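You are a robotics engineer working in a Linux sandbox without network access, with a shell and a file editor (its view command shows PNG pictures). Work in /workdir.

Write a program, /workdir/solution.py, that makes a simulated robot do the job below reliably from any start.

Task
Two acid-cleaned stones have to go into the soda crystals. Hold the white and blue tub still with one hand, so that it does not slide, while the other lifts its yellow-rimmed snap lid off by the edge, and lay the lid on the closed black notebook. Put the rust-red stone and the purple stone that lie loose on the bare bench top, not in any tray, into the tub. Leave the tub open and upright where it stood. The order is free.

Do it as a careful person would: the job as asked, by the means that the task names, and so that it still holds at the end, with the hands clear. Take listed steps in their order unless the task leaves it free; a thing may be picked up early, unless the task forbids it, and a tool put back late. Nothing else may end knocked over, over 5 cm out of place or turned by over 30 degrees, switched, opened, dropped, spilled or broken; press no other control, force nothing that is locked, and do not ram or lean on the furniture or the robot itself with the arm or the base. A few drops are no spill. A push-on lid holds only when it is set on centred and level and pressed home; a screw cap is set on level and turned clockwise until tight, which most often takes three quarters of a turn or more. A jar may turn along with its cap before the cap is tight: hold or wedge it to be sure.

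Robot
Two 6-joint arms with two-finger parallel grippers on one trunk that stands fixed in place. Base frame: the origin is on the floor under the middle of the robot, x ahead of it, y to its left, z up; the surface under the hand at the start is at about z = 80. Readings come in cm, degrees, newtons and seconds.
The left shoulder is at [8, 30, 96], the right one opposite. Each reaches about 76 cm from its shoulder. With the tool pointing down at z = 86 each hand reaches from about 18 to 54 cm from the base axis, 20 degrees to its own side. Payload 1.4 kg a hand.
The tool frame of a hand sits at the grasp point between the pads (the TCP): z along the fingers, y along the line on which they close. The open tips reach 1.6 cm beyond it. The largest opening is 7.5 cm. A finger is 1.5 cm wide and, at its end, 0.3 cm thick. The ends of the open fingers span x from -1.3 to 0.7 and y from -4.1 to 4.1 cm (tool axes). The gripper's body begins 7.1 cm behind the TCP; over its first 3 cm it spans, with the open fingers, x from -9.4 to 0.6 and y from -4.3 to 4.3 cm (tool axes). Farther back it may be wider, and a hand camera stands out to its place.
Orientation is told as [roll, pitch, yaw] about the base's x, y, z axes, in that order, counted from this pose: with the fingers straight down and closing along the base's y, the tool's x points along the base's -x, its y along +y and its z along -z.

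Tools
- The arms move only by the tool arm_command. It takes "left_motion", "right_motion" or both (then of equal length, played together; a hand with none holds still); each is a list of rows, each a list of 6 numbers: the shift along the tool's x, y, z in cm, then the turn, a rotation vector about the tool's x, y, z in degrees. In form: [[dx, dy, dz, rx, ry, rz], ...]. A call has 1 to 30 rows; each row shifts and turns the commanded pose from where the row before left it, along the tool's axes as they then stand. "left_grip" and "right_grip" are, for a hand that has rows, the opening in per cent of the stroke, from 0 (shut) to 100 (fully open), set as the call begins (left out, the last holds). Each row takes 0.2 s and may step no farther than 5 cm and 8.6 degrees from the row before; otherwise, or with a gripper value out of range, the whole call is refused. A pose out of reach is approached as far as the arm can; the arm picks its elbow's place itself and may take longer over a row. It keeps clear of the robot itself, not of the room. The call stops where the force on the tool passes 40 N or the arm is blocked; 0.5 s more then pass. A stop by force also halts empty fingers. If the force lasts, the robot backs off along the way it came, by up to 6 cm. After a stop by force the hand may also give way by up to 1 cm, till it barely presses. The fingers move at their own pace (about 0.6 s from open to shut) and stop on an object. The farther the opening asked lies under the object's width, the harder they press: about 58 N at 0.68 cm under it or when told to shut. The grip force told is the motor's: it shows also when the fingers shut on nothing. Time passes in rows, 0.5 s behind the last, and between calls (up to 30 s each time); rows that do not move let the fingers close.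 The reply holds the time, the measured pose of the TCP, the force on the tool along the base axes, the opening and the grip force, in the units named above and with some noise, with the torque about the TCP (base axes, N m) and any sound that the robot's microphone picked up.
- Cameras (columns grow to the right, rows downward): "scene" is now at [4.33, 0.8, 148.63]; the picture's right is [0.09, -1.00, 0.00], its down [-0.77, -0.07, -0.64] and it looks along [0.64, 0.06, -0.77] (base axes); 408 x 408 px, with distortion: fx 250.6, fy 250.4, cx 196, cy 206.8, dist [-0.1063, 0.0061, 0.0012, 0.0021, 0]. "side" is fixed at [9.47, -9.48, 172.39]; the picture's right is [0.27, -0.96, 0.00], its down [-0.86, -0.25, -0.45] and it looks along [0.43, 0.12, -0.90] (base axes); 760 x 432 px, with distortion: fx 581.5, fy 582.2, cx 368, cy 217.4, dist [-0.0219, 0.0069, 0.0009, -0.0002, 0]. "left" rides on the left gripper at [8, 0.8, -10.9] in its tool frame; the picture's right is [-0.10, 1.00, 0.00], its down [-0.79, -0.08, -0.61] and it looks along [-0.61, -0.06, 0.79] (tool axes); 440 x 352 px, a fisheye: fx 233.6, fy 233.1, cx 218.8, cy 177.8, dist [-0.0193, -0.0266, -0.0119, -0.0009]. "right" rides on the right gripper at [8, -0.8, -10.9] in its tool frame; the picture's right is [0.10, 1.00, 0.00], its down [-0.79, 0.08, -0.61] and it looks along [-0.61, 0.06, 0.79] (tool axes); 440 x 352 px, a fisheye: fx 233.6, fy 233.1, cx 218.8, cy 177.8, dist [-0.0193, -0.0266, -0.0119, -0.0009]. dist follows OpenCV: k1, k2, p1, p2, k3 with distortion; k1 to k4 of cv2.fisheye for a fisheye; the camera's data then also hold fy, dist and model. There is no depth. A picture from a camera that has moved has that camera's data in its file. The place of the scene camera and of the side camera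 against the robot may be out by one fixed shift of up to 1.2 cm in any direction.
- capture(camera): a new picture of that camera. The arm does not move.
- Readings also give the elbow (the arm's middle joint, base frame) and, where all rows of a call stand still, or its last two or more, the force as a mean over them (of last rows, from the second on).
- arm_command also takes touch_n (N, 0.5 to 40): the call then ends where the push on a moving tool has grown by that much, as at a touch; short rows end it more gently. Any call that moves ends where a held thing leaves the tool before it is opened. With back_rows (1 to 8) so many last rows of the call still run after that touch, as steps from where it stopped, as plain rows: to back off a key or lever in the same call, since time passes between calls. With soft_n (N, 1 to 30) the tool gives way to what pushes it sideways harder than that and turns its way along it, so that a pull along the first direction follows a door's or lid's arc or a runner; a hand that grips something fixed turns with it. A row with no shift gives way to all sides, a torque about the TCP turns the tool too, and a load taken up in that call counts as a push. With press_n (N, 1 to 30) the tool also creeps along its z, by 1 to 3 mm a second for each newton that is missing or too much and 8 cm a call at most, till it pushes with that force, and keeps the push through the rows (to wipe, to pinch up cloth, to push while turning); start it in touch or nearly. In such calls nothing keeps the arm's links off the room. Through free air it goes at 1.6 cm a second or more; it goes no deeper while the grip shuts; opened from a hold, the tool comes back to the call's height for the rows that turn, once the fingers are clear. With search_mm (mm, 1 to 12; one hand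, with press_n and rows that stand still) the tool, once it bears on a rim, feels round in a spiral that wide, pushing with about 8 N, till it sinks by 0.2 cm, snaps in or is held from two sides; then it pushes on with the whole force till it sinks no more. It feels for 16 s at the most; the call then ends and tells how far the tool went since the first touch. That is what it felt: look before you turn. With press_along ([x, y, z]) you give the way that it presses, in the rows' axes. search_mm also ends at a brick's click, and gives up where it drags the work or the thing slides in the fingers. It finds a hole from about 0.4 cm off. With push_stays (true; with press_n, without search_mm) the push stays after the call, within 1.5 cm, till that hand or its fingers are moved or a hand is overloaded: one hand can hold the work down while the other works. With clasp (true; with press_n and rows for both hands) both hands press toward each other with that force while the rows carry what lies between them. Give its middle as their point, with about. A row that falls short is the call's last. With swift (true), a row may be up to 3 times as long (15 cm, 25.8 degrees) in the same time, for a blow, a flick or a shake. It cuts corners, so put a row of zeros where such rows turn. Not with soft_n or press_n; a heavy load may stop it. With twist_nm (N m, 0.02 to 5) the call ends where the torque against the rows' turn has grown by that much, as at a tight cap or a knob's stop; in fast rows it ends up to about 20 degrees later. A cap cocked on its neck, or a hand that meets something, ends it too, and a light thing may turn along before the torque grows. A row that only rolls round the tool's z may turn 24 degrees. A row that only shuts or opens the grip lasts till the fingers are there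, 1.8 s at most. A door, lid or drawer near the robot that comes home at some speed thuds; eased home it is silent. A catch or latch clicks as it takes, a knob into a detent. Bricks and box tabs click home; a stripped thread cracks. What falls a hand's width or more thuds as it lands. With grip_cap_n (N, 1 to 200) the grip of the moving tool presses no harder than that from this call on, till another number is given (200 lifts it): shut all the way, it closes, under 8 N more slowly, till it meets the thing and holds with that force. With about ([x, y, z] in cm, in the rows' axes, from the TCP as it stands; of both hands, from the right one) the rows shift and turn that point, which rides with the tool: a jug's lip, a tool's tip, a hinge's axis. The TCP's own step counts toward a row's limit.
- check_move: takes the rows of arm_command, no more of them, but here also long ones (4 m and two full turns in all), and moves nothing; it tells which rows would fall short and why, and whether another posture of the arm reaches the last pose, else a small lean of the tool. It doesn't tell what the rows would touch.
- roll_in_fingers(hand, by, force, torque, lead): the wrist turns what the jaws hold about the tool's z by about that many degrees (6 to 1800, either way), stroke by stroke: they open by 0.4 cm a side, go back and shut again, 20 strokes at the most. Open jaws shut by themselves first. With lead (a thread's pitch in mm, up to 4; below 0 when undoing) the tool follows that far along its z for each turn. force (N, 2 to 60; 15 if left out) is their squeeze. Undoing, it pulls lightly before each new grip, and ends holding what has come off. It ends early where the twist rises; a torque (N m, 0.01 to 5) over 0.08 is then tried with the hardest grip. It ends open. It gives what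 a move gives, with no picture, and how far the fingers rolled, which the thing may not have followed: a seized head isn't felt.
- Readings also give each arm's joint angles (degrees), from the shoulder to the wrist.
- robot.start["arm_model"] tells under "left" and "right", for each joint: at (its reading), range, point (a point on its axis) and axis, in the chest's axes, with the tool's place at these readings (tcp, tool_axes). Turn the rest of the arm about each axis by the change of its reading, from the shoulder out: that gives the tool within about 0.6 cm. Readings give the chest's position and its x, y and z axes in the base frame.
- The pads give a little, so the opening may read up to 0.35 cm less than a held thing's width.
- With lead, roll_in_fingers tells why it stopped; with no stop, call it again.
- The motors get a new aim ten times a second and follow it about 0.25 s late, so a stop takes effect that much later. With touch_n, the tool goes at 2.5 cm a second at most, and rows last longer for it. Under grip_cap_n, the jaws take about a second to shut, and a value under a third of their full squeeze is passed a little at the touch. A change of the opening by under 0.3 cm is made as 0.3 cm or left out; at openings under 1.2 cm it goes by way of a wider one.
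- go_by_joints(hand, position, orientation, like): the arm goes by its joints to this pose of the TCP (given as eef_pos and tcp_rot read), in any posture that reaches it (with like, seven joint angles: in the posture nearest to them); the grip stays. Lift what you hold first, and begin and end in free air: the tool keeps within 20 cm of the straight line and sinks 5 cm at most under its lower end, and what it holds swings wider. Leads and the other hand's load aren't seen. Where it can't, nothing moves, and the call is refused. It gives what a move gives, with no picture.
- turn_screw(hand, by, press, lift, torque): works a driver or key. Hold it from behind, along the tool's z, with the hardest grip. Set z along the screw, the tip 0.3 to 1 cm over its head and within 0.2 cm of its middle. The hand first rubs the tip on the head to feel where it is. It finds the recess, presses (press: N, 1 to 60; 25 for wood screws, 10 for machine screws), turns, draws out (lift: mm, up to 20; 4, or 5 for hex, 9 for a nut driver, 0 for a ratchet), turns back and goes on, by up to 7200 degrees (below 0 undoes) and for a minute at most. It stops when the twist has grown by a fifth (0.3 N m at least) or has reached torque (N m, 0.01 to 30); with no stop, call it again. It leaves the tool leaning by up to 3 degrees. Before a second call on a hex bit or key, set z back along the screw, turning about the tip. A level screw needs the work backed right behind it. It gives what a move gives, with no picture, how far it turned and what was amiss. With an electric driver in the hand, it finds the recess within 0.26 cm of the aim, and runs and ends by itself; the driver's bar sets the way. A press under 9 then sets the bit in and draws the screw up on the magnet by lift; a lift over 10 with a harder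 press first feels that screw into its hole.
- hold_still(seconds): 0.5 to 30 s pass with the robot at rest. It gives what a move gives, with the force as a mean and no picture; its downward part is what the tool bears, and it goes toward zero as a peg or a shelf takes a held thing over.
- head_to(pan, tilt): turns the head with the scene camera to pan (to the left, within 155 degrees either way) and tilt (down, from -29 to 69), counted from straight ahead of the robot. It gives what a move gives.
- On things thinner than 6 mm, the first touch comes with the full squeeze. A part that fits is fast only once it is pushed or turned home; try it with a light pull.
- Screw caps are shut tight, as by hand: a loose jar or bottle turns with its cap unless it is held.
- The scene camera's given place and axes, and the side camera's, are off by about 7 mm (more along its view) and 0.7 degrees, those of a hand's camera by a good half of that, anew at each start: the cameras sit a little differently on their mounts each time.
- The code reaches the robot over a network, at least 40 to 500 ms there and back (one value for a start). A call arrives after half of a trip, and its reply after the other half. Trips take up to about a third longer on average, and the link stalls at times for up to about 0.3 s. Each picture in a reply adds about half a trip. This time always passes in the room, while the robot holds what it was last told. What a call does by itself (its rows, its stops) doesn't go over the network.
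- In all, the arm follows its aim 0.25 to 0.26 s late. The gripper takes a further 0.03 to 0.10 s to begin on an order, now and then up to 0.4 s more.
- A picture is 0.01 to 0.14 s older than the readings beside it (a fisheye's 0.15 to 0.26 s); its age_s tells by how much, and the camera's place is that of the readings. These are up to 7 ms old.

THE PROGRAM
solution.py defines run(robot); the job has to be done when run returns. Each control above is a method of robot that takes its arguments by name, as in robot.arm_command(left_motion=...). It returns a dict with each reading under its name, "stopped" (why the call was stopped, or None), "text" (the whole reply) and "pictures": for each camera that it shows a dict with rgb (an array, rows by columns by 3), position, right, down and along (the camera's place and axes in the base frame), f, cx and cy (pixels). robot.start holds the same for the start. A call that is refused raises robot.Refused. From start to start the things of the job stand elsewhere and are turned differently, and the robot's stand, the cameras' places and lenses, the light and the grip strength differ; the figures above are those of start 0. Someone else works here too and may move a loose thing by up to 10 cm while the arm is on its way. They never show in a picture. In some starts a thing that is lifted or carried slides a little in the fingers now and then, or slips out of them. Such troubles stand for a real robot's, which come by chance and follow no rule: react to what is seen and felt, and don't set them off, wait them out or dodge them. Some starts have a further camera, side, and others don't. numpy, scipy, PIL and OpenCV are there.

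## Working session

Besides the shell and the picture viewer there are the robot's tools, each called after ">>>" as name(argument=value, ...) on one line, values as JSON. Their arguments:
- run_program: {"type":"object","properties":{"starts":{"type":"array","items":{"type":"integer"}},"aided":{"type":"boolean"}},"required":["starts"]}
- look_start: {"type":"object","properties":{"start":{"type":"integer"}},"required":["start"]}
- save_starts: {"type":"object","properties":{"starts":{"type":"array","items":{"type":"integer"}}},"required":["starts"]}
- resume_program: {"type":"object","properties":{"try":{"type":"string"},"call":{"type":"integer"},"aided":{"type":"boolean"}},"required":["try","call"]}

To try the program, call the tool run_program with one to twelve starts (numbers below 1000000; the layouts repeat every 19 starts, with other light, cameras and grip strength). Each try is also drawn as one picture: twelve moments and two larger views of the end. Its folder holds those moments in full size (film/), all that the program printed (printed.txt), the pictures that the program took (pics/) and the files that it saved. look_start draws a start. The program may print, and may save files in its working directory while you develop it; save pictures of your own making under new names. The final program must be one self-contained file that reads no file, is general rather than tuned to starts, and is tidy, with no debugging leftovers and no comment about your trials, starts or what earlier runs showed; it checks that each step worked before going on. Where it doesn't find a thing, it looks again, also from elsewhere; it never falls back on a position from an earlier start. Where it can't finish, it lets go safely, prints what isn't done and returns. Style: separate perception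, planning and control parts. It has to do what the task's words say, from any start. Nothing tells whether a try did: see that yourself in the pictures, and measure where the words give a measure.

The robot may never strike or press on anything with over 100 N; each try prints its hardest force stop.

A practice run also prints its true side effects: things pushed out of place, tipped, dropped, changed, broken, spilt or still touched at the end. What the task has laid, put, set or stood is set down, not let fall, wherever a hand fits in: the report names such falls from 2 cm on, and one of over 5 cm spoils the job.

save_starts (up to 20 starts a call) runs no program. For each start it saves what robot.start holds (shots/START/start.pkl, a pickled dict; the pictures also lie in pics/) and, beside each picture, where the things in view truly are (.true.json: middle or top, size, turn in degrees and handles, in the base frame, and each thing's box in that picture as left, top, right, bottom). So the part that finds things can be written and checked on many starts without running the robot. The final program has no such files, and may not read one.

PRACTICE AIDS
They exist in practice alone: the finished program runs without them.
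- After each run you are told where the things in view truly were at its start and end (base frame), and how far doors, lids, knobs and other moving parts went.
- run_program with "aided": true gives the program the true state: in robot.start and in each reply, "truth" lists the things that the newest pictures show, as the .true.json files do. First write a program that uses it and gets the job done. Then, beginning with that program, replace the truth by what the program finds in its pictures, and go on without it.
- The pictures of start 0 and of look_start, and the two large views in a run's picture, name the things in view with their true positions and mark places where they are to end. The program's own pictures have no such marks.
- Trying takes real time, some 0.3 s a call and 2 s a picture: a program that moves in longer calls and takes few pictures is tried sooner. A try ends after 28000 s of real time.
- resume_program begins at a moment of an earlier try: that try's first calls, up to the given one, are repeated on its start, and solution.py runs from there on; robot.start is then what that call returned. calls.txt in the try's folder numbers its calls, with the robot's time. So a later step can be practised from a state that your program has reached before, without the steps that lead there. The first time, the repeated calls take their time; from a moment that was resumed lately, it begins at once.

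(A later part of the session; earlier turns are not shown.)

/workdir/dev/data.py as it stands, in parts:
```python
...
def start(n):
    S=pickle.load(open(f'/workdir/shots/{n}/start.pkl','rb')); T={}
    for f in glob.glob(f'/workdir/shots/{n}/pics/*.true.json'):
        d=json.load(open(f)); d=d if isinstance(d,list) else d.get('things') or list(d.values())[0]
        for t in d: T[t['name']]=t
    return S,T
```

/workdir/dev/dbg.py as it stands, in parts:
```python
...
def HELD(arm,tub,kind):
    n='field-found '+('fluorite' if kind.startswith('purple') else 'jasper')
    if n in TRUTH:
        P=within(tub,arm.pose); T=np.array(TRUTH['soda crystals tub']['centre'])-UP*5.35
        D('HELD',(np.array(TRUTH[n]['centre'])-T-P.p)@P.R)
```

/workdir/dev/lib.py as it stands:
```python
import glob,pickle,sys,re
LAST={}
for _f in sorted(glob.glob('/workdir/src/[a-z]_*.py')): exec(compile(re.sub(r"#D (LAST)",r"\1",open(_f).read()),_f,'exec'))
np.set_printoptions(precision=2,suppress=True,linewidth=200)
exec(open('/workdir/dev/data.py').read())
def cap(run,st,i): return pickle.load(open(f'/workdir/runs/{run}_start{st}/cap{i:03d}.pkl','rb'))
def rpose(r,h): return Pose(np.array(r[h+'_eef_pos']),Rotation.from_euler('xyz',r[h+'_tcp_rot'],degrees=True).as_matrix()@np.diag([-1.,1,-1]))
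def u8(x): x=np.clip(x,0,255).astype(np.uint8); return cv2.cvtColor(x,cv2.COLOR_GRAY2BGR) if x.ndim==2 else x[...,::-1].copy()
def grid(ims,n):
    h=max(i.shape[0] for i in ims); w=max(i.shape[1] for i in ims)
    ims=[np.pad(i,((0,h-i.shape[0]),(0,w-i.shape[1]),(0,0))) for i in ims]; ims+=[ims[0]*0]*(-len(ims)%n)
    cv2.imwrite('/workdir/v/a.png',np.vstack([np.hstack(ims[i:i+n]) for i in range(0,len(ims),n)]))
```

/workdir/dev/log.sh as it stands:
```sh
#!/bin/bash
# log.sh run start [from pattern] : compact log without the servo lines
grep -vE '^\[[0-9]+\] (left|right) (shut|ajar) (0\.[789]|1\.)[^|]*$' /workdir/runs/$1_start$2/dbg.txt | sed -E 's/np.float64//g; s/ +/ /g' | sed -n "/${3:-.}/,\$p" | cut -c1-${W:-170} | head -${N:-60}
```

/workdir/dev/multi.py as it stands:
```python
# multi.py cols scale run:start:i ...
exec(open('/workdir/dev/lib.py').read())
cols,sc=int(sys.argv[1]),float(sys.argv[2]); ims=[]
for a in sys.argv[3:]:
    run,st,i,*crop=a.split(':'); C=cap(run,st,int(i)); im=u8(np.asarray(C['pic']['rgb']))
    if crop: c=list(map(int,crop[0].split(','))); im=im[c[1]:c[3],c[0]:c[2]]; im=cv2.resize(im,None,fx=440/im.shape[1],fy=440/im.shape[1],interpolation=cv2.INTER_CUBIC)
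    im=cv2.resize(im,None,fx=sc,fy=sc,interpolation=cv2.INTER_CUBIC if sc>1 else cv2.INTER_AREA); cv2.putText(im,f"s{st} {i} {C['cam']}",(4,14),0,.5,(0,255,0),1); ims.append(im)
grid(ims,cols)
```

```bash
cd /workdir && python3 dev/multi.py 4 0.75 047:6:68 047:6:76 047:6:78 047:1:42 047:1:43 047:4:34 047:16:35 047:16:48; W=140 N=22 dev/log.sh 047 6 '^\[66'; W=140 N=9 dev/log.sh 047 1 '^\[40'; W=140 N=8 dev/log.sh 047 4 '^\[31';  W=140 N=5 dev/log.sh 047 16 '^\[34'
```

```text
[66] at stone [ 0.03 -0.1 0.03] 
[67] held 2.92 2.92 | J[58.3 2.3 83.0]/10
[68] left open 0.32 | J[55.2 19.5 95.1]/9
[68] TROUBLE the left hand doesn't see the tub where it stood 
[69] scene 0.75 foot [62.75 17.18] nb [55.75 34.5 ] lid [56.25 35. 82.15] purp [ 68.45 -12.15] 1.00 | J[48.7 36.0 110.7]/35
[70] left open 0.43 | J[55.6 19.6 95.4]/10
[70] TROUBLE the left hand doesn't see the tub where it stood 
[71] scene 0.75 foot [62.71 17.18] nb [56. 34.75] lid [56.25 35. 82.15] purp [ 68.25 -12.1 ] 1.00 | J[48.7 35.9 110.8]/35
[72] left open 0.33 | J[55.5 19.7 95.5]/10
[72] TROUBLE the left hand doesn't see the tub where it stood 
[73] scene 0.76 foot [62.73 17.18] nb [56. 34.75] lid [56.25 35. 82.15] purp [ 68.33 -12.06] 1.00 | J[49.0 35.8 110.8]/35
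[74] left open 0.42 | J[55.5 19.6 95.5]/10
[74] TROUBLE the left hand doesn't see the tub where it stood 
[75] scene 0.75 foot [62.72 17.18] nb [56. 34.5] lid [56.25 35. 82.15] purp [ 68.43 -12.15] 1.00 | J[48.9 36.0 110.8]/35
[76] left open 0.50 | J[55.7 19.8 95.2]/14
[76] TROUBLE the left hand doesn't see the tub where it stood 
[77] scene 0.74 foot [62.72 17.18] nb [56. 34.5] lid [56.25 35. 82.15] purp [ 68.38 -12.13] 1.00 rust [ 37.23 -33.96] 0.87 rust [ 30.37 -37.
[78] left open 0.56 foot [66.83 14.92 79.69] tilt [-8.21 2.26] tcp [-8.79 3.28 20.05] | J[55.7 19.6 95.6]/14
[78] release 7.50 [ 1. -0.25 7.91] az-14/dip44 
[79] left open 0.90 foot [64.77 15.27 81.72] tilt [-5.4 1.53] tcp [ 1.86 -0.2 11.8 ] | T[63.7 16.6 85.4]/0 J[66.5 16.2 90.7]/18
[80] left open 0.93 foot [65. 15.33 81.87] tilt [-5.25 1.35] tcp [ 0.63 -0.18 13.72] | J[65.3 16.2 92.5]/17
[81] left open 0.95 foot [65.09 15.42 81.67] tilt [-5.09 1.33] tcp [ 1.07 -0.29 15.46] | J[65.7 16.1 94.2]/18
[40] left open 0.89 foot [63.52 11.45 80.92] tilt [-2.93 0.62] tcp [-7.72 3.26 17.11] | J[55.0 15.0 96.6]/12
[40] release 7.20 [ 1.01 -0.32 7.65] az-18/dip48 
[41] left open 0.99 foot [63.38 11.53 80.57] tilt [-2.97 0.29] tcp [ 1.14 -0.25 14.83] | J[64.0 11.8 94.5]/15
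[42] left open 0.92 foot [63.4 11.49 80.7 ] tilt [-3.01 0.45] tcp [ 1.05 -0.34 13.97] | J[63.9 11.7 93.6]/15
[42] HELD [-0.12 0.11 0.67] 
[43] left open 0.50 | J[64.3 11.4 87.8]/15
[43] TROUBLE the left hand doesn't see the tub where it stood 
[44] scene 0.60 foot [62.41 12.62] nb [56. 39.] lid [57. 39.5 82.15] purp [ 66.39 -14.47] 0.94 | J[47.3 35.8 112.6]/45
[45] left open 0.95 foot [63.41 11.24 80.79] tilt [-2.8 0.38] tcp [-7.51 3.72 17.35] | J[55.2 15.4 96.9]/12
[31] left open 0.91 foot [52.95 17.09 79.52] tilt [ 2.46 -2.33] tcp [ 0.69 0.22 13.71] | J[56.1 16.2 93.1]/1
[32] left open 0.91 foot [52.98 17.14 79.54] tilt [ 2.32 -2.4 ] tcp [ 0.46 -0.12 13.74] | J[55.9 15.8 93.2]/2
[33] left open 0.92 foot [52.93 17.18 79.53] tilt [ 2.4 -2.33] tcp [ 0.33 -0.18 14.71] | J[55.8 15.8 94.2]/1
[33] HELD [-1.91 -0.01 1.48] 
[34] left open 0.49 | T[53.3 16.5 85.4]/0 J[55.6 16.0 85.4]/1
[34] TROUBLE the left hand doesn't see the tub where it stood 
[35] scene 0.81 foot [53.97 16.93] nb [47.25 34.75] lid [47. 34.25 82.15] purp [63.63 -7.22] 0.85 rust [ 80.69 -38.31] 0.59 | T[53.3 16.6 85
[36] left open 0.86 foot [53.01 17.32 78.73] tilt [ 2.77 -2.33] tcp [-7.53 2.61 18.19] | J[48.0 18.5 98.2]/14
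[34] held 3.15 3.15 | J[48.7 -12.3 83.7]/1
[35] right open 0.44 | J[38.8 -4.7 95.6]/9
[35] TROUBLE the right hand doesn't see the tub where it stood 
[36] scene 0.78 foot [44.07 1.12] nb [45.75 30.75] lid [46.5 30.75 82.15] purp [62.3 -1.86] 0.87 rust [ 66.32 -39.24] 0.75 rust [ 76.95 -38.
[37] right open 0.55 foot [45.54 2.02 81.71] tilt [-3.97 -0.05] tcp [-5.94 -6.4 15.89] | J[39.6 -5.0 95.2]/10
```

View /workdir/v/a.png

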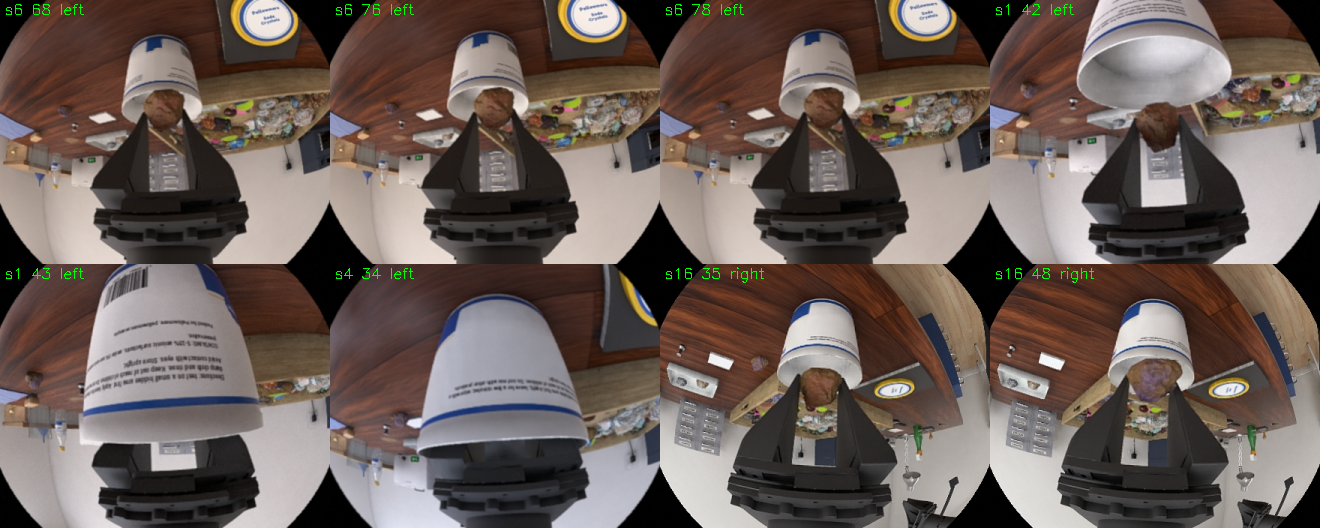

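```bash
cd /workdir && cat > dev/picks.sh <<'EOF'
#!/bin/bash
# picks.sh run start... : compact log of the picks
r=$1; shift
for s in "$@"; do echo "== $s"; grep -E "pick |regrasp|touch|held|HELD|TROUBLE|STOP|SHORT|handover|at stone|heard" /workdir/runs/${r}_start$s/dbg.txt | grep -v pried | sed -E 's/ +/ /g; s/\[ /[/g; s/ stone//g; s/TROUBLE the/!!/; s/ hand has//; s/\. / /g; s/\.\]/]/g' | sed -E 's/^\[[0-9]+\] (regrasp|touch|at|!!|STOP|SHORT|HELD)/\1/; s/stopped in row ([0-9]+).*held thing left[^|]*/row\1 LEFT TOOL /; s/\| T\[[^]]*\]\/0/|/; s/\| *$//' | awk '/pick /{printf "\n"} {printf "%s; ",$0}' | cut -c1-${W:-420}; echo; done | grep -v '^$'
EOF
chmod +x dev/picks.sh; dev/picks.sh 047 1 13 2 4 8 16
```

```text
== 1
[35] pick rust-red left az-32/dip60 7.50 4.50 direct ; regrasp az-33/dip60 7.50 4.50 ; touch 80.47 [0.84 0.5 0.41 0.29 0.01 0.03] [6 -3 9] ; at [0.08 -0.05 0.07] ; [39] held 3.26 3.26 | J[53.0 -0.1 83.6]/1; HELD [-0.12 0.11 0.67] ; !! left hand doesn't see the tub where it stood ; HELD [-0.11 0.07 0.66] ; !! left hand doesn't see the tub where it stood ; HELD [-0.14 0.07 0.69] ; 
[54] pick purple right az14/dip52 7.50 4.00 relay ; [54] handover [44 9 81.4] az46/dip68 ; regrasp az14/dip52 7.50 4.00 ; touch 79.90 [0.5 0.65 0.68 0.45 0.41 0.02 0.03] [-0 1 8] ; at [0.14 0.09 0.08] ; [58] held 3.44 3.44 | F[65.8 -15.8 83.4]/2; touch 80.46 [0.45 0.65 0.57 0.54 0.03 0.06] [3 2 7] | F[44.7 7.9 81.8]/15; 
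[59] pick purple left az-79/dip68 7.50 4.29 direct ; regrasp az-86/dip68 7.50 4.14 ; touch 80.21 [0.59 0.69 0.53 0.37 0.03 0.03] [-0 1 10] | J[64.2 11.3 82.9]/4; at [0.12 -0.18 -0.06] | J[64.2 11.3 82.9]/5; [63] held 0.00 0.00 | J[64.2 11.3 82.8]/5; !! left lost the purple ; 
[64] pick purple left az-79/dip68 7.50 2.29 direct ; regrasp az-86/dip68 7.50 2.14 ; touch 80.22 [0.6 0.64 0.57 0.47 0.04 -0 ] [0 0 9] | J[64.2 11.3 82.8]/4; at [0.12 0.06 0.01] ; [68] held 0.00 0.00 | J[64.2 11.3 82.8]/3; !! left lost the purple ; 
[69] pick purple left az-59/dip68 7.50 1.90 direct ; regrasp az-61/dip68 7.50 2.14 ; touch 80.24 [0.51 0.67 0.64 0.42 0.03 0.02] [1 -0 9] ; at [-0.09 0.02 0.04] ; [73] held 4.22 4.22 | F[44.5 7.9 84.0]/1; HELD [-0.35 0.1 0.8 ] ; 
== 13
[35] pick purple left az-27/dip37 7.50 -2.56 direct ; regrasp az-37/dip41 7.50 0.17 ; touch 79.45 [0.73 0.65 0.59 0.79 0.42 0.23 0.01] [-2 -0 3] ; at [-0.05 -0.04 -0.07] ; [39] held 0.00 0.00 ; !! left lost the purple ; 
[40] pick purple right az25/dip37 6.50 -4.64 direct ; regrasp az25/dip41 6.50 -3.51 ; touch 79.78 [0.66 0.55 0.39 0.63 0.42 0.02 0.06] [-2 0 6] ; at [0.13 -0.09 0.13] ; [44] held 3.38 3.38 | F[66.5 -2.1 83.2]/3; HELD [0.03 -0.1 0.43] ; 
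[54] pick rust-red right az79/dip46 6.50 -1.48 direct ; regrasp az79/dip46 6.50 -1.47 ; touch 79.94 [0.72 0.38 0.49 0.6 0.69 0.1 0.02] [0 -2 6] | F[46.4 0.2 82.9]/8; at [0.02 0.07 -0.02] | F[46.3 0.2 82.9]/8; [58] held 0.00 0.00 | J[58.5 0.8 81.4]/0 F[46.3 0.3 82.9]/8; !! right lost the rust-red ; 
[60] pick rust-red left az-78/dip46 7.50 -1.09 direct ; regrasp az-78/dip46 7.50 -1.28 ; touch 79.74 [0.61 0.32 0.53 0.51 0.66 0.02 0.03] [1 1 5] | F[46.0 0.1 82.8]/8; at [-0.1 -0.01 0.04] | F[45.8 0.0 82.8]/8; [64] held 0.00 0.00 | J[58.8 -1.4 81.4]/0; !! left lost the rust-red ; 
[66] pick rust-red left az-79/dip46 6.50 -3.18 direct ; regrasp az-79/dip46 7.50 -3.11 ; touch 79.75 [0.72 0.44 0.6 0.48 0.6 -0.01 0.06] [1 1 6] | F[45.8 0.1 82.7]/8; at [0.1 0.03 -0.05] | F[45.8 0.0 82.7]/8; [70] held 0.00 0.00 | J[57.7 -5.5 81.4]/0 F[45.8 0.1 82.7]/8; !! left lost the rust-red ; SHORT left row 4: the arm can't take that pose from this posture; short by 1.7 cm and 0.0 degrees) ; 
[73] pick rust-red right az55/dip68 7.50 2.16 direct ; regrasp az55/dip46 7.50 2.00 ; touch 79.85 [0.69 0.25 0.64 0.57 0.47 0.04 0.02] [-1 -2 6] | F[45.8 0.1 82.6]/9; at [0.03 0 0.15] ; [77] held 3.34 3.34 | J[57.1 -5.4 83.2]/1; HELD [-0.71 -0.03 1.45] ; 
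== 2
[23] pick rust-red right az10/dip68 7.50 5.00 direct ; regrasp az10/dip68 7.50 5.00 ; touch 79.78 [0.36 0.92 0.42 0.5 0.24 0.04 0.05] [-0 0 9] ; at [0.05 0.09 0.01] ; [27] held 3.19 3.19 | J[56.5 -20.8 83.6]/1; HELD [-0.44 -0.03 0.79] ; 
[37] pick purple left az-70/dip52 7.50 0.19 direct ; regrasp az-68/dip52 7.50 -0.16 ; touch 82.33 [0.11 0.06] [-2 2 7] ; at [0.1 -0.02 0 ] | J[44.9 0.7 83.1]/5; [41] held 0.00 0.00 ; !! left lost the purple ; 
[45] pick purple right az82/dip46 7.50 -0.97 direct ; regrasp az83/dip37 7.50 -2.47 ; touch 82.34 [0.73 0.12 0.1 ] [-7 -4 6] | J[45.0 0.7 83.0]/5; at [-0.22 -0.03 0.01] ; [49] held 0.00 0.00 ; !! right lost the purple ; 
[50] pick purple left az11/dip68 7.50 4.71 direct ; !! purple isn't where it was seen ; 
[55] pick purple left az-70/dip52 7.50 -1.64 direct ; regrasp az-68/dip52 7.50 -1.96 ; touch 80.01 [0.4 0.28 0.38 0.12 0.34 0.28 0.18 0.14 0.24 0.1 0.04] [-6 3 14] | J[45.0 0.7 82.9]/5; at [-0.51 -0.09 0.51] | J[45.0 0.7 82.9]/4; [59] held 3.91 3.91 | F[58.8 3.4 81.5]/2; HELD [-0.37 -0.25 0.77] ; 
== 4
[25] pick rust-red left az-46/dip68 7.50 5.00 direct ; regrasp az-45/dip68 7.50 5.00 ; touch 79.89 [0.29 0.71 0.69 0.57 0.28 -0 0.04] [4 -4 7] ; at [-0.05 -0.09 -0.02] ; [29] held 3.07 3.07 | J[43.4 -8.6 83.1]/2; HELD [-1.91 -0.01 1.48] ; !! left hand doesn't see the tub where it stood ; HELD [-1.81 -0.05 1.45] ; 
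[42] pick purple right az12/dip52 7.50 2.48 relay ; [42] handover [44 0 81.4] az38/dip68 ; regrasp az12/dip52 7.50 2.46 ; touch 80.31 [0.38 0.61 0.75 0.35 0.13 0.03] [2 2 6] | J[55.6 16.1 83.0]/5; at [0.01 -0.02 0.14] | J[55.6 16.1 83.0]/6; STOP row3 LEFT TOOL | J[55.5 16.1 83.0]/6 F[65.9 -7.0 81.4]/0; !! right arm row3 LEFT TOOL ; 
[46] pick purple right az-8/dip41 7.50 1.05 relay ; [46] handover [44 0 81.4] az38/dip68 ; regrasp az-8/dip37 7.50 0.10 ; !! purple isn't where it was seen ; 
[49] pick purple right az-8/dip41 7.50 -0.97 relay ; [49] handover [44 0 81.4] az38/dip68 ; regrasp az-8/dip37 7.50 -1.93 ; !! purple isn't where it was seen ; 
[52] pick purple right az22/dip46 7.50 -2.35 relay ; [52] handover [44 0 81.4] az38/dip68 ; regrasp az22/dip46 7.50 -2.37 ; touch 80.41 [0.46 0.65 0.58 0.5 0.04 0.05] [2 1 7] | J[55.5 16.2 83.0]/7; at [-0.02 -0.11 0.03] ; [56] held 0.00 0.00 | F[67.8 -5.3 81.4]/0; !! right lost the purple ; 
[57] pick purple right az32/dip41 6.50 -8.30 relay ; [57] handover [44 0 81.4] az38/dip68 ; regrasp az3/dip37 7.50 -9.24 ; touch 80.54 [0.76 0.38 0.63 0.28 -0.04] [-1 0 4] | J[55.5 16.2 82.9]/7; at [-0.03 -0.08 0.05] ; [61] held 0.00 0.00 | F[70.9 -3.9 81.4]/0; !! right lost the purple ; 
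== 8
[33] pick rust-red right az20/dip68 7.50 5.00 direct ; regrasp az20/dip68 7.50 5.00 ; touch 79.96 [0.35 0.69 0.54 0.64 0.24 0.04 0.06] [-0 -1 10] ; at [0.1 -0.01 0 ] ; [37] held 4.62 4.62 | J[46.9 -15.4 83.6]/2; HELD [-0.17 -0.02 0.65] ; 
[43] pick purple right az27/dip46 7.50 3.48 direct ; regrasp az26/dip46 7.50 3.48 ; touch 80.27 [0.48 0.94 0.36 0.47 0.06 0.05] [-2 -1 7] | J[50.6 3.6 82.9]/11; at [-0.14 -0.03 0.05] ; [47] held 2.82 2.81 | J[50.6 3.6 82.9]/12 F[69.4 -11.5 83.2]/4; HELD [-1.61 -0.25 2.41] ; STOP row11 LEFT TOOL | J[51.2 3.8 82.6]/16 F[51.0 6.6 83.3]/82; !! right arm row11 LEFT TOOL ; !! right lost the purple | J[51.2 3.8 82.6]/15 F[5
== 16
[23] pick rust-red right az-9/dip60 7.50 4.50 direct ; regrasp az-11/dip52 7.50 4.00 ; touch 81.40 [0.18 2.61 0.09 0.05] [3 -1 6] ; at [-0.1 -0.03 -0.07] ; [27] held 0.00 0.00 ; !! right lost the rust-red ; 
[28] pick rust-red right az-35/dip68 7.50 4.71 direct ; !! rust-red isn't where it was seen ; 
[30] pick rust-red right az95/dip60 7.50 3.50 direct ; regrasp az33/dip46 7.50 3.48 ; touch 81.40 [0.5 0.52 0.07 0.07] [-4 -2 11] ; at [0.02 0.03 0.07] ; [34] held 3.15 3.15 | J[48.7 -12.3 83.7]/1; !! right hand doesn't see the tub where it stood ; HELD [-0.9 -0.07 1.49] ; 
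[43] pick purple right az26/dip52 7.50 0.41 direct ; regrasp az26/dip41 7.50 -0.83 ; touch 81.94 [0.32 0.18 0.46 0.27 0.07 0.05] [-5 -6 9] ; at [-0.12 -0.01 -0.09] | J[46.3 1.4 83.1]/6; [47] held 3.33 3.33 | J[46.3 1.4 83.0]/7 F[61.0 -3.7 82.5]/7; !! right hand doesn't see the tub where it stood ; HELD [0.6 0.18 0.62] ; 
```

```bash
cd /workdir && wc -l src/* && cat dev/x.py && cat dev/build.sh && cat src/j_job.py
```

```text
  106 src/a_geometry.py
   49 src/b_view.py
  214 src/c_bench.py
  194 src/d_tub.py
  116 src/f_kin.py
  242 src/g_plan.py
  195 src/h_control.py
  344 src/j_job.py
 1460 total
CLAMP_FORCES=(16,21,26,31)
#!/bin/bash
# build.sh [extra file]: dev build with logging;  build.sh final: the program alone
cd /workdir
if [ "$1" = final ]; then cat src/[a-z]_*.py | grep -v '^ *#D ' > solution.py
else cat src/[a-z]_*.py dev/dbg.py $1 | sed 's/^\( *\)#D /\1/' > solution.py; fi
python3 -m py_compile solution.py


Option = namedtuple("Option", "merit stone arm grasp obstacles direct")


class Job:
    """The steps of the job, and what is known to be done."""

    ROUNDS, PRIES = 16, 10
    HEAD_POSES = ((5, 52), (20, 46), (-10, 58))

    def __init__(self, robot):
        self.link = Link(robot)
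        self.left, self.right = self.arms = Arm(self.link, "left"), Arm(self.link, "right")
        self.scene, self.scene_error = None, np.zeros(3)
        self.lid_loose, self.pried, self.pinch_depth = False, [], 0.4
        self.stowed = set()
        self.origin, self.tried, self.doubted, self.lost_over_tub = None, [], [], set()

    def undone(self):
        lid = [] if self.scene and lid_on_notebook(self.scene) else ["the lid isn't on the notebook"]
        return lid + [f"the {kind} isn't in the tub" for kind in STONES if kind not in self.stowed]

    def work(self):
        """Look and take the next step, till nothing is left to do."""
        self.prepare()
        for _ in range(self.ROUNDS):
            try:
                self.survey()
                if not self.undone():
                    return
                self.next_step()
            except Trouble as trouble:
                print(f"Looking again, as {trouble}.")
                #D D('TROUBLE',trouble)

    def next_step(self):
        holder = next((arm for arm in self.arms if arm.load), None)
        if holder and holder.load == "lid":
            self.lay_lid()
        elif holder:
            self.put_in(holder)
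        elif self.scene.covered:
            self.open_tub()
        elif len(self.stowed) < len(STONES):
            self.move_stone()
        else:
            raise Trouble("the lid lies off the notebook")

    def prepare(self):
        for arm in self.arms:
            arm.shift(9 * UP)
            arm.swing(ready_pose(arm.side), opening=FULL_OPENING)
            arm.calibrate()

    def survey(self):
        """Read the bench from the head camera, with the hands out of its way."""
        for arm in self.arms:
            arm.retire()
            arm.check_load()
        for pan, tilt in self.HEAD_POSES:
            self.link.call("head_to", pan=pan, tilt=tilt)
            try:
                self.scene = read_scene(View(self.link.picture("scene"), self.scene_error), self.scene and self.scene.foot)
            except Trouble as trouble:
                missed = trouble
                #D D('missed',trouble)
            else:
                #D scene=self.scene; D('scene',LAST['share'],'foot',scene.foot[:2],'nb',scene.notebook.p[:2],'lid',scene.lid,*[f'{s.kind[:4]} {s.place[:2]} {s.score:.2f}' for s in scene.stones if s.kind])
                return
        raise missed

    # ---- the lid

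    @property
    def lid_state(self):
        return "ajar" if self.lid_loose else "shut"

    def brace(self, brace, tub):
        """Set the right hand's open fingers round the tub."""
        tub = self.right.servo(self.lid_state, tub, brace_pose(*brace, 4.0), 1.5)
        for _ in range(3):
            for gap in (1.2, 0.1):
                goal = brace_pose(*brace, gap)
                tub = self.right.servo(self.lid_state, tub, goal, 0.3 * (1 + gap))
            if np.linalg.norm(within(tub, self.right.pose).p - goal.p) < 0.7:
                return tub
        raise Trouble("the right hand doesn't come to rest at the tub")

    def clamp_holds(self, clamp, thumb, tub):
        """Raise the clamp's force in stages, as long as the tub stands straight between the hands."""
        force = CLAMP_FORCES[min(len(self.pried), len(CLAMP_FORCES) - 1)]
        #D D('force',force)
        clamp.press(0.25 * force)
        for share in (0.55, 1.0):
            clamp.press(share * force)
            clamped = self.left.spot_tub("shut", tub)
            #D clamped and THUMB(self,clamped)
            if (clamped is None or lean_between(clamped, tub) > 3.5
                    or not thumb_seated(thumb, within(clamped, self.left.pose), self.left.opening)):
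                return False
        return True

    def spread_thumb(self):
        """Open the left fingers bit by bit, the lower one staying where it is, till the lid pops."""
        opening, upward = 0.06, np.sign(self.left.pose.R[2, 1])
        for wider in (0.6, 1.05, 1.45, 1.8, 2.15, 2.5):
            self.left.play([[0.0, float(upward * (wider - opening) / 4), 0.0, 0.0, 0.0, 0.0]] * 2 + [STILL] * 3, wider)
            opening = wider
            if "pop" in self.link.sounds:
                break
        #D D('pried',self.link.sounds,opening)

    def pry(self, plan, tub):
        """Clamp the tub between the hands and push the lid's edge up."""
        left, outward = self.left, heading(plan.thumb.phi)
        for gap, tolerance in ((3.0, 1.5), (1.0, 0.3), (0.05, 0.3)):
            tub = left.servo("shut", tub, thumb_pose(*plan.thumb, gap), tolerance, opening=0.15)
        clamp = Clamp(left, self.right, -tub.R @ outward, heading(plan.brace.azimuth))
        self.link.sounds = ""
        try:
            if self.clamp_holds(clamp, plan.thumb, tub):
                self.spread_thumb()
                #D "pop" in self.link.sounds or THUMB(self,left.see_tub('ajar',tub))
        finally:
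            self.pried.append(plan)
            clamp.press(5.0)
            clamp.press(-1.0)
            self.lid_loose = "pop" in self.link.sounds
            left.shift(2 * outward)
        return left.see_tub(self.lid_state, tub)

    def tub_stands(self, braced):
        """Whether the right hand still sees the tub in the frame in which it braced it."""
        tub = self.right.spot_tub("ajar", braced)
        return tub is not None and abs(tub.p[2] - braced.p[2]) < 1.2 and lean_between(tub, braced) < 7

    def lift_lid(self, pinch, tub, braced):
        """Pinch the loosened lid by its edge and lift it off."""
        left, outward = self.left, heading(pinch.phi)
        for radius, tolerance in ((7.2, 0.4), (5.55, 0.3)):
            tub = left.servo("ajar", tub, pinch_pose(*pinch, radius, 11.1), tolerance, opening=2.6)
        left.shift(-self.pinch_depth * outward, SLOW)
        left.take("lid")
        #D D('pinched',left.opening)
        left.shift(3.5 * UP, SLOW)
        if left.opening < THINNEST["lid"]:
            self.pinch_depth = min(self.pinch_depth + 0.4, 1.6)
        elif not self.tub_stands(braced):
            self.lid_loose = False
            left.shift(-3.5 * UP, SLOW)
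            left.let_go(2.6)
            raise Trouble("the tub rises with its lid")
        left.shift(2.5 * UP + 3 * outward, SLOW)
        #D self.link.picture('left'); D('lifted',left.opening)
        left.check_load()

    def lay_lid(self, offset=0.0):
        """Lay the lid on the notebook, which the left hand expects at offset from where the head saw it."""
        left = self.left
        azimuth = plan_lay(left.kinematics, self.scene.notebook, self.scene.clutter)
        notebook = moved(self.scene.notebook, offset)
        left.swing(moved(lay_pose(azimuth, 18), notebook.p), CAREFUL)
        for height in (13, 9):
            left.line(placed(levelled(notebook), lay_pose(azimuth, height)))
            view, hidden = left.look()
            seen = fit_notebook(view, notebook, 8, hidden)
            #D D('notebook',LAST['share'],azimuth,*([] if seen is None else [seen.p,np.degrees(seen.R[:2,2])]),left.opening)
            if seen is None and height == 13:
                raise Trouble("the notebook isn't where it was seen")
            notebook = seen or notebook
        left.line(placed(levelled(notebook), lay_pose(azimuth, 5.8)), SLOW)
        left.let_go(2.2)
        left.line(placed(levelled(notebook), lay_pose(azimuth, 2.3)), SLOW)
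        #D self.link.picture('left'); D('low')
        left.shift(-3.5 * heading(azimuth), SLOW)

    def open_tub(self):
        left, right, foot = self.left, self.right, self.scene.foot
        obstacles = shifted(np.vstack([self.scene.clutter] + [stone_cylinder(stone) for stone in self.scene.stones]), -foot)
        plan = plan_opening(left.kinematics, right.kinematics, foot, foot, obstacles, self.pried)
        right.swing(moved(brace_lookout(plan.brace), foot), opening=FULL_OPENING)
        left.swing(moved(thumb_lookout(plan.thumb), foot), opening=0.15)
        tub, braced = (arm.see_tub(self.lid_state, upright(foot), 5.5) for arm in self.arms)
        while True:
            if len(self.pried) >= self.PRIES:
                raise Stuck("the lid doesn't come loose")
            plan = plan_opening(left.kinematics, right.kinematics, tub.p, braced.p, obstacles, self.pried)
            #D D(plan)
            braced = self.brace(plan.brace, braced)
            if not self.lid_loose:
                tub = self.pry(plan, tub)
            if self.lid_loose:
                break
        self.lift_lid(plan.pinch, tub, braced)
        self.lay_lid((tub.p - foot) * [1, 1, 0])
        self.survey()
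        self.scene_error = self.scene_error + ((tub.p + braced.p) / 2 - self.scene.foot) * [1, 1, 0]

    # ---- the stones

    def stones_near(self, arm, place, reach):
        view, hidden = arm.look()
        stones = stones_round(view, hidden, place, reach)
        #D D(arm.side,'near',place,*[f'{str(s.kind)[:4]} {s.place[:2]} {s.score:.2f}' for s in stones])
        return view, stones

    def see_stone(self, arm, stone, reach, surely):
        """The picture, and the sighting in it that matches stone; unless surely, it may seem of neither kind."""
        view, stones = self.stones_near(arm, stone.place, reach)
        for kind in (stone.kind, DIM) if surely else (stone.kind, DIM, None):
            alike = [other for other in stones if other.kind == kind]
            if alike:
                return view, min(alike, key=lambda other: flat_distance(other.place, stone.place))
        raise Trouble(f"the {stone.kind} isn't where it was seen")

    def other(self, arm):
        return self.left if arm is self.right else self.right

    def release_for(self, arm, width):
        return plan_release(arm.kinematics, self.scene.foot, width, 5.6 if self.stowed else 4.4)

    def approach(self, arm, stone, grasp, obstacles):
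        """Close in on a stone, looking twice; the grasp, the last picture and the stone's place in it."""
        try:
            arm.swing(stone_lookouts(stone.place, grasp.R)[0], opening=grasp.opening)
            first = self.see_stone(arm, stone, 5.5, surely=False)[1]
            grasp = plan_grasp(arm.kinematics, first.place, shifted(obstacles, first.place - stone.place), self.tried) or grasp
            #D D('  regrasp',AD(grasp.R),grasp.opening,grasp.merit)
            for pose in stone_lookouts(first.place, grasp.R):
                arm.line(pose, opening=grasp.opening)
            view, second = self.see_stone(arm, first._replace(kind=stone.kind), 3.0, surely=first.kind is None)
        except Trouble:
            self.doubted.append(stone.place)
            raise
        finally:
            self.tried.append(grasp.R)
        return grasp, view, second.place

    def pick(self, arm, stone, grasp, obstacles):
        """Take a stone off the bench; the result is how far the arm's readings place it from the sighting."""
        self.other(arm).retire()
        grasp, view, place = self.approach(arm, stone, grasp, obstacles)
        arm.line(moved(grasp_pose(place, grasp.R), 2.4 * UP))
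        bench = arm.touch_down(5.5)
        place = view.p + (place - view.p) * (bench + STONE_HEIGHT / 2 - view.p[2]) / (place[2] - view.p[2])
        arm.line(moved(grasp_pose(place, grasp.R), 0.5 * UP), SLOW)
        arm.settle(grasp_pose(place, grasp.R))
        #D self.link.picture(arm.side); D('at stone',arm.pose.p-grasp_pose(place, grasp.R).p)
        arm.take(stone.kind)
        self.origin = Pose(place, grasp.R)
        #D held = arm.opening
        arm.shift(3 * UP, SLOW)
        #D self.link.picture(arm.side); D('held',held,arm.opening)
        arm.check_load()
        self.tried = []
        for pose in stone_lookouts(place, grasp.R)[::-1]:
            arm.line(pose)
        return place - stone.place

    def put_in(self, arm):
        kind, release = arm.load, self.release_for(arm, arm.opening)
        if release is None:
            self.put_down(arm, *self.origin)
            raise Trouble(f"the {arm.side} hand can't get into the tub")
        arm.swing(moved(tub_lookout(release.pose.R), self.scene.foot), 2.2)
        tub = arm.see_tub("open", upright(self.scene.foot), 5.5)
        release = plan_release(arm.kinematics, tub.p, arm.opening, 5.6 if self.stowed else 4.4) or release
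        #D D('release',release.height,release.pose.p,AD(release.pose.R))
        above = over_rim(release.pose)
        self.lost_over_tub.add(kind)
        tub = arm.servo("open", tub, above, 0.4)
        #D HELD(arm,tub,kind)
        arm.line(placed(tub, release.pose), SLOW)
        #D tub=arm.see_tub('open',tub); D('in',within(tub,arm.pose).p-release.pose.p,arm.opening)
        arm.let_go(arm.opening + RELEASE_GAP + 0.2)
        self.stowed.add(kind)
        arm.line(placed(tub, above), SLOW)
        #D self.link.picture(arm.side); D('out')

    def put_down(self, arm, place, R):
        arm.swing(stone_lookouts(place, R)[0], 2.2)
        arm.line(moved(grasp_pose(place, R), 2.5 * UP))
        arm.touch_down(6.0)
        arm.let_go(FULL_OPENING)

    def options(self, sightings):
        """The ways to take the stones that are still to be moved, the best first."""
        def belief(stone):
            return stone.score - 0.15 * sum(flat_distance(place, stone.place) < 2.5 for place in self.doubted)

        scene, options = self.scene, []
        releases = {arm: self.release_for(arm, 3.8) for arm in self.arms}
        heights = {arm: release.height if release else np.inf for arm, release in releases.items()}
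        for stone, arm in product(sightings, self.arms):
            if stone.kind in set(STONES) - self.stowed and belief(stone) > 0.5:
                others = [stone_cylinder(other) for other in scene.stones if flat_distance(other.place, stone.place) > 4]
                obstacles = np.vstack([scene.clutter[flat_distance(scene.clutter, stone.place) > 3.2],
                                       cylinder(scene.foot, TUB_RIM_R, TUB_HEIGHT)] + others)
                grasp = plan_grasp(arm.kinematics, stone.place, obstacles, self.tried)
                direct = heights[arm] <= max(HIGHEST_RELEASE, heights[self.other(arm)] + 1)
                if grasp:
                    merit = 15 * min(belief(stone), 0.85) + grasp.merit - (min(heights[arm], 9) if direct else 11)
                    options.append(Option(merit, stone, arm, grasp, obstacles, direct))
        return sorted(options, key=lambda option: -option.merit)

    def search(self):
        """Seek with the hands' cameras what the head camera doesn't show."""
        for arm, spot, pose in search_lookouts(self.arms, self.scene.foot):
            self.other(arm).retire()
            arm.swing(pose, opening=FULL_OPENING)
            options = self.options(self.stones_near(arm, spot, 15)[1])
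            if options:
                return options
        return []

    def move_stone(self):
        options = self.options(self.scene.stones) or self.search()
        if not options:
            self.stowed |= self.lost_over_tub
            self.doubted = []
            raise Trouble("no stone is found on the bench")
        _, stone, arm, grasp, obstacles, direct = options[0]
        self.lost_over_tub.discard(stone.kind)
        #D D('pick',stone.kind,arm.side,AD(grasp.R),grasp.opening,grasp.merit,'direct' if direct else 'relay')
        if direct:
            self.pick(arm, stone, grasp, obstacles)
            self.put_in(arm)
        else:
            place, R = plan_handover(arm.kinematics, self.other(arm).kinematics, stone.place, obstacles)
            #D D('handover',place,AD(R))
            self.put_down(arm, place + self.pick(arm, stone, grasp, obstacles), R)


def run(robot):
    job = Job(robot)
    #D job.ROUNDS=8
    try:
        job.work()
    except Stuck as stuck:
        print(f"Giving up, as {stuck}.")
    for arm in job.arms:
        arm.retire()
    print("Not done: " + "; ".join(job.undone()) + "." if job.undone() else "Done.")
```

```bash
cd /workdir && cat src/h_control.py
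```

```text
# ======================================================================================
# Control
# ======================================================================================

STILL = [0.0] * 6
FAST, CAREFUL, SLOW = 3.3, 1.5, 0.5  # cm a row
THINNEST = {"lid": 0.3, **dict.fromkeys(STONES, 1.8)}
OUTLINES = {"lid": [(x, y, z + LID_AHEAD) for x, z, _ in circle(LID_R + 1, count=12) for y in (-1, 1)],
            **dict.fromkeys(STONES, list(product((-3, 3), (-2.5, 2.5), (-1.5, 3))))}


class Link:
    """The robot with its newest readings."""

    def __init__(self, robot):
        self.robot, self.readings = robot, robot.start
        self.sounds = ""

    def call(self, control, **arguments):
        try:
            reply = getattr(self.robot, control)(**arguments)
        except self.robot.Refused as refusal:
            raise Trouble(f"{control} was refused: {refusal}") from refusal
        if "left_eef_pos" in reply:
            self.readings = reply
        self.sounds += " ".join(line for line in reply["text"].splitlines() if line.startswith("heard"))
        return reply

    def picture(self, camera):
        return self.call("capture", camera=camera)["pictures"][camera]


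class Arm:
    def __init__(self, link, side):
        self.link, self.side = link, side
        start = link.robot.start
        self.kinematics = Kinematics(start["arm_model"][side], np.array(start["chest position"]))
        self.camera_error, self.lag = np.zeros(3), np.zeros(6)
        self.load = None

    @property
    def pose(self):
        readings = self.link.readings
        R = Rotation.from_euler("xyz", readings[f"{self.side}_tcp_rot"], degrees=True).as_matrix()
        return Pose(np.array(readings[f"{self.side}_eef_pos"], float), R @ np.diag([-1.0, 1.0, -1.0]))

    @property
    def joints(self):
        return np.array(self.link.readings[f"{self.side}_joint angles"], float)[self.kinematics.used]

    @property
    def opening(self):
        return self.link.readings[f"{self.side}_gripper_width"]

    def play(self, rows, opening=None, **options):
        if opening is not None:
            options[f"{self.side}_grip"] = float(np.clip(100 * opening / FULL_OPENING, 0, 100))
        for first in range(0, len(rows), 30):
            reply = self.link.call("arm_command", **{f"{self.side}_motion": rows[first:first + 30]}, **options)
            if reply["stopped"]:
                raise Trouble(f"the {self.side} arm {reply['stopped']}")

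    def grip(self, opening, **options):
        self.play([STILL] * 5, opening, **options)

    def take(self, name):
        self.grip(0.0)
        self.load = name

    def check_load(self):
        if self.load and self.opening < THINNEST[self.load]:
            name, self.load = self.load, None
            raise Trouble(f"the {self.side} hand has lost the {name}")

    def let_go(self, opening):
        self.check_load()
        self.load = None
        self.grip(opening)

    def trace(self, path, opening=None):
        """Lead the hand along a path of poses, taking up each joint's play where it turns back."""
        arm = self.kinematics
        q = arm.refine(self.pose, self.joints, 0)[0]
        aims = [arm.leading(self.pose, q, self.lag)]
        for pose in path:
            before, q = q, arm.refine(pose, q, 0)[0]
            self.lag = np.clip(self.lag + 6 * (q - before), -arm.play(pose), arm.play(pose))
            aims += straight_path(aims[-1], arm.leading(pose, q, self.lag), 4.0)
        self.play(rows_along(aims), opening)

    def line(self, goal, pace=CAREFUL, opening=None):
        self.trace(straight_path(self.pose, goal, pace), opening)

    def shift(self, by, pace=CAREFUL, opening=None):
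        self.line(moved(self.pose, by), pace, opening)

    def swing(self, goal, pace=FAST, opening=None):
        """Go to goal by the joints; for changes of posture in free air."""
        q = self.kinematics.solve(goal, self.joints)
        if q is None:
            raise Trouble(f"the {self.side} arm can't reach {np.round(goal.p)}")
        #D low=[(P.p+hand_points(7.5)@P.R.T)[:,2].min() for P in map(self.kinematics.forward,np.linspace(self.joints,q,15))]
        #D if min(low)<min(low[0],low[-1])-1 and min(low)<95: D('SWING SAGS',np.array([low[0],min(low),low[-1]]))
        self.trace(paced_joint_path(self.kinematics, self.joints, q, pace), opening)

    def settle(self, goal, within_cm=0.25):
        """Go the last bit to goal against the joints' friction."""
        for _ in range(3):
            self.line(goal, SLOW)
            if np.linalg.norm(self.pose.p - goal.p) < within_cm:
                break

    def touch_down(self, most):
        """Lower the hand in steps till it stays behind, and ease off again; the height of its tips at the touch."""
        step, heights = 0.6, [self.pose.p[2]]
        for count in range(1, int(most / step) + 3):
            self.shift(-step * UP, SLOW)
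            heights.append(self.pose.p[2])
            if count > 1 and heights[-3] - heights[-1] < 0.25:
                tips = (self.pose.p + self.pose.R @ [0.7, 0, 1.6])[2]
                #D D('touch',tips,-np.diff(heights),np.round(self.link.readings[self.side+'_ft_force']))
                self.shift((count * step - heights[0] + heights[-1]) * UP, SLOW)
                return tips
        raise Trouble(f"the {self.side} hand doesn't find the bench")

    def withdraw(self):
        """Draw the fingers back out of whatever they are at, and rise."""
        pose = self.pose
        if pose.p[2] < BENCH + 16:
            self.shift(-4 * pose.R[:, 2])
            rise = max(BENCH + 17 - self.pose.p[2], 0)
            self.shift(rise * (UP - 0.2 * heading(azimuth_of(pose.R[:, 2]))), FAST)

    def retire(self):
        if np.linalg.norm(self.pose.p - ready_pose(self.side).p) > 5:
            self.withdraw()
            self.swing(ready_pose(self.side, -90 if self.load == "lid" else 0), CAREFUL if self.load else FAST)

    def look(self):
        """A picture from the hand at rest, and the part of it that the hand and its load cover."""
        self.play([STILL])
        self.check_load()
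        view = View(self.link.picture(self.side), self.pose.R @ self.camera_error)
        return view, finger_mask(view, self.pose, self.opening, OUTLINES.get(self.load))

    def calibrate(self):
        error = camera_error(self.look()[0], self.pose, self.opening)
        #D D('camera error',self.side,error)
        if error is not None:
            self.camera_error = self.camera_error + error

    def spot_tub(self, state, near, reach=2.4):
        """The tub's frame as this arm's readings place it; None if it isn't seen."""
        view, hidden = self.look()
        tub = find_tub(view, state, near, reach, hidden)
        #D D(self.side,state,LAST['share'],*([] if tub is None else ['foot',tub.p,'tilt',np.degrees(tub.R[:2,2]),'tcp',within(tub,self.pose).p]))
        return tub and levelled(tub)

    def see_tub(self, state, near, reach=2.4):
        tub = self.spot_tub(state, near, reach)
        if tub is None:
            raise Trouble(f"the {self.side} hand doesn't see the tub where it stood")
        return tub

    def servo(self, state, tub, goal, within_cm, opening=None):
        """Bring the hand to a pose in the tub's frame, looking after each move; the tub's frame as last seen."""
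        for _ in range(3):
            self.line(placed(tub, goal), opening=opening)
            tub = self.see_tub(state, tub)
            if np.linalg.norm(within(tub, self.pose).p - goal.p) < within_cm:
                break
        return tub


class Clamp:
    """The two soft arms pressing the tub between them, from where they stand."""

    def __init__(self, left, right, left_push, right_push):
        self.link, self.arms = left.link, (left, right)
        self.rest = [arm.joints for arm in self.arms]
        self.aims = [arm.joints + arm.lag for arm in self.arms]
        self.pushes = (left_push, right_push - 0.1 * UP)
        self.lines = (1.5 * left.pose.R[:, 2], 5.7 * right_push)
        left.lag = right.lag = np.zeros(6)

    def press(self, force):
        aims = [arm.kinematics.loaded(q, force * push, line)
                for arm, q, push, line in zip(self.arms, self.rest, self.pushes, self.lines)]
        motions = {f"{arm.side}_motion": rows_along(joint_path(arm.kinematics, old, new, 4)) + [STILL] * 2
                   for arm, old, new in zip(self.arms, self.aims, aims)}
        self.aims = aims
        stopped = self.link.call("arm_command", **motions)["stopped"]
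        if stopped:
            raise Trouble(f"pressing the tub {stopped}")
```

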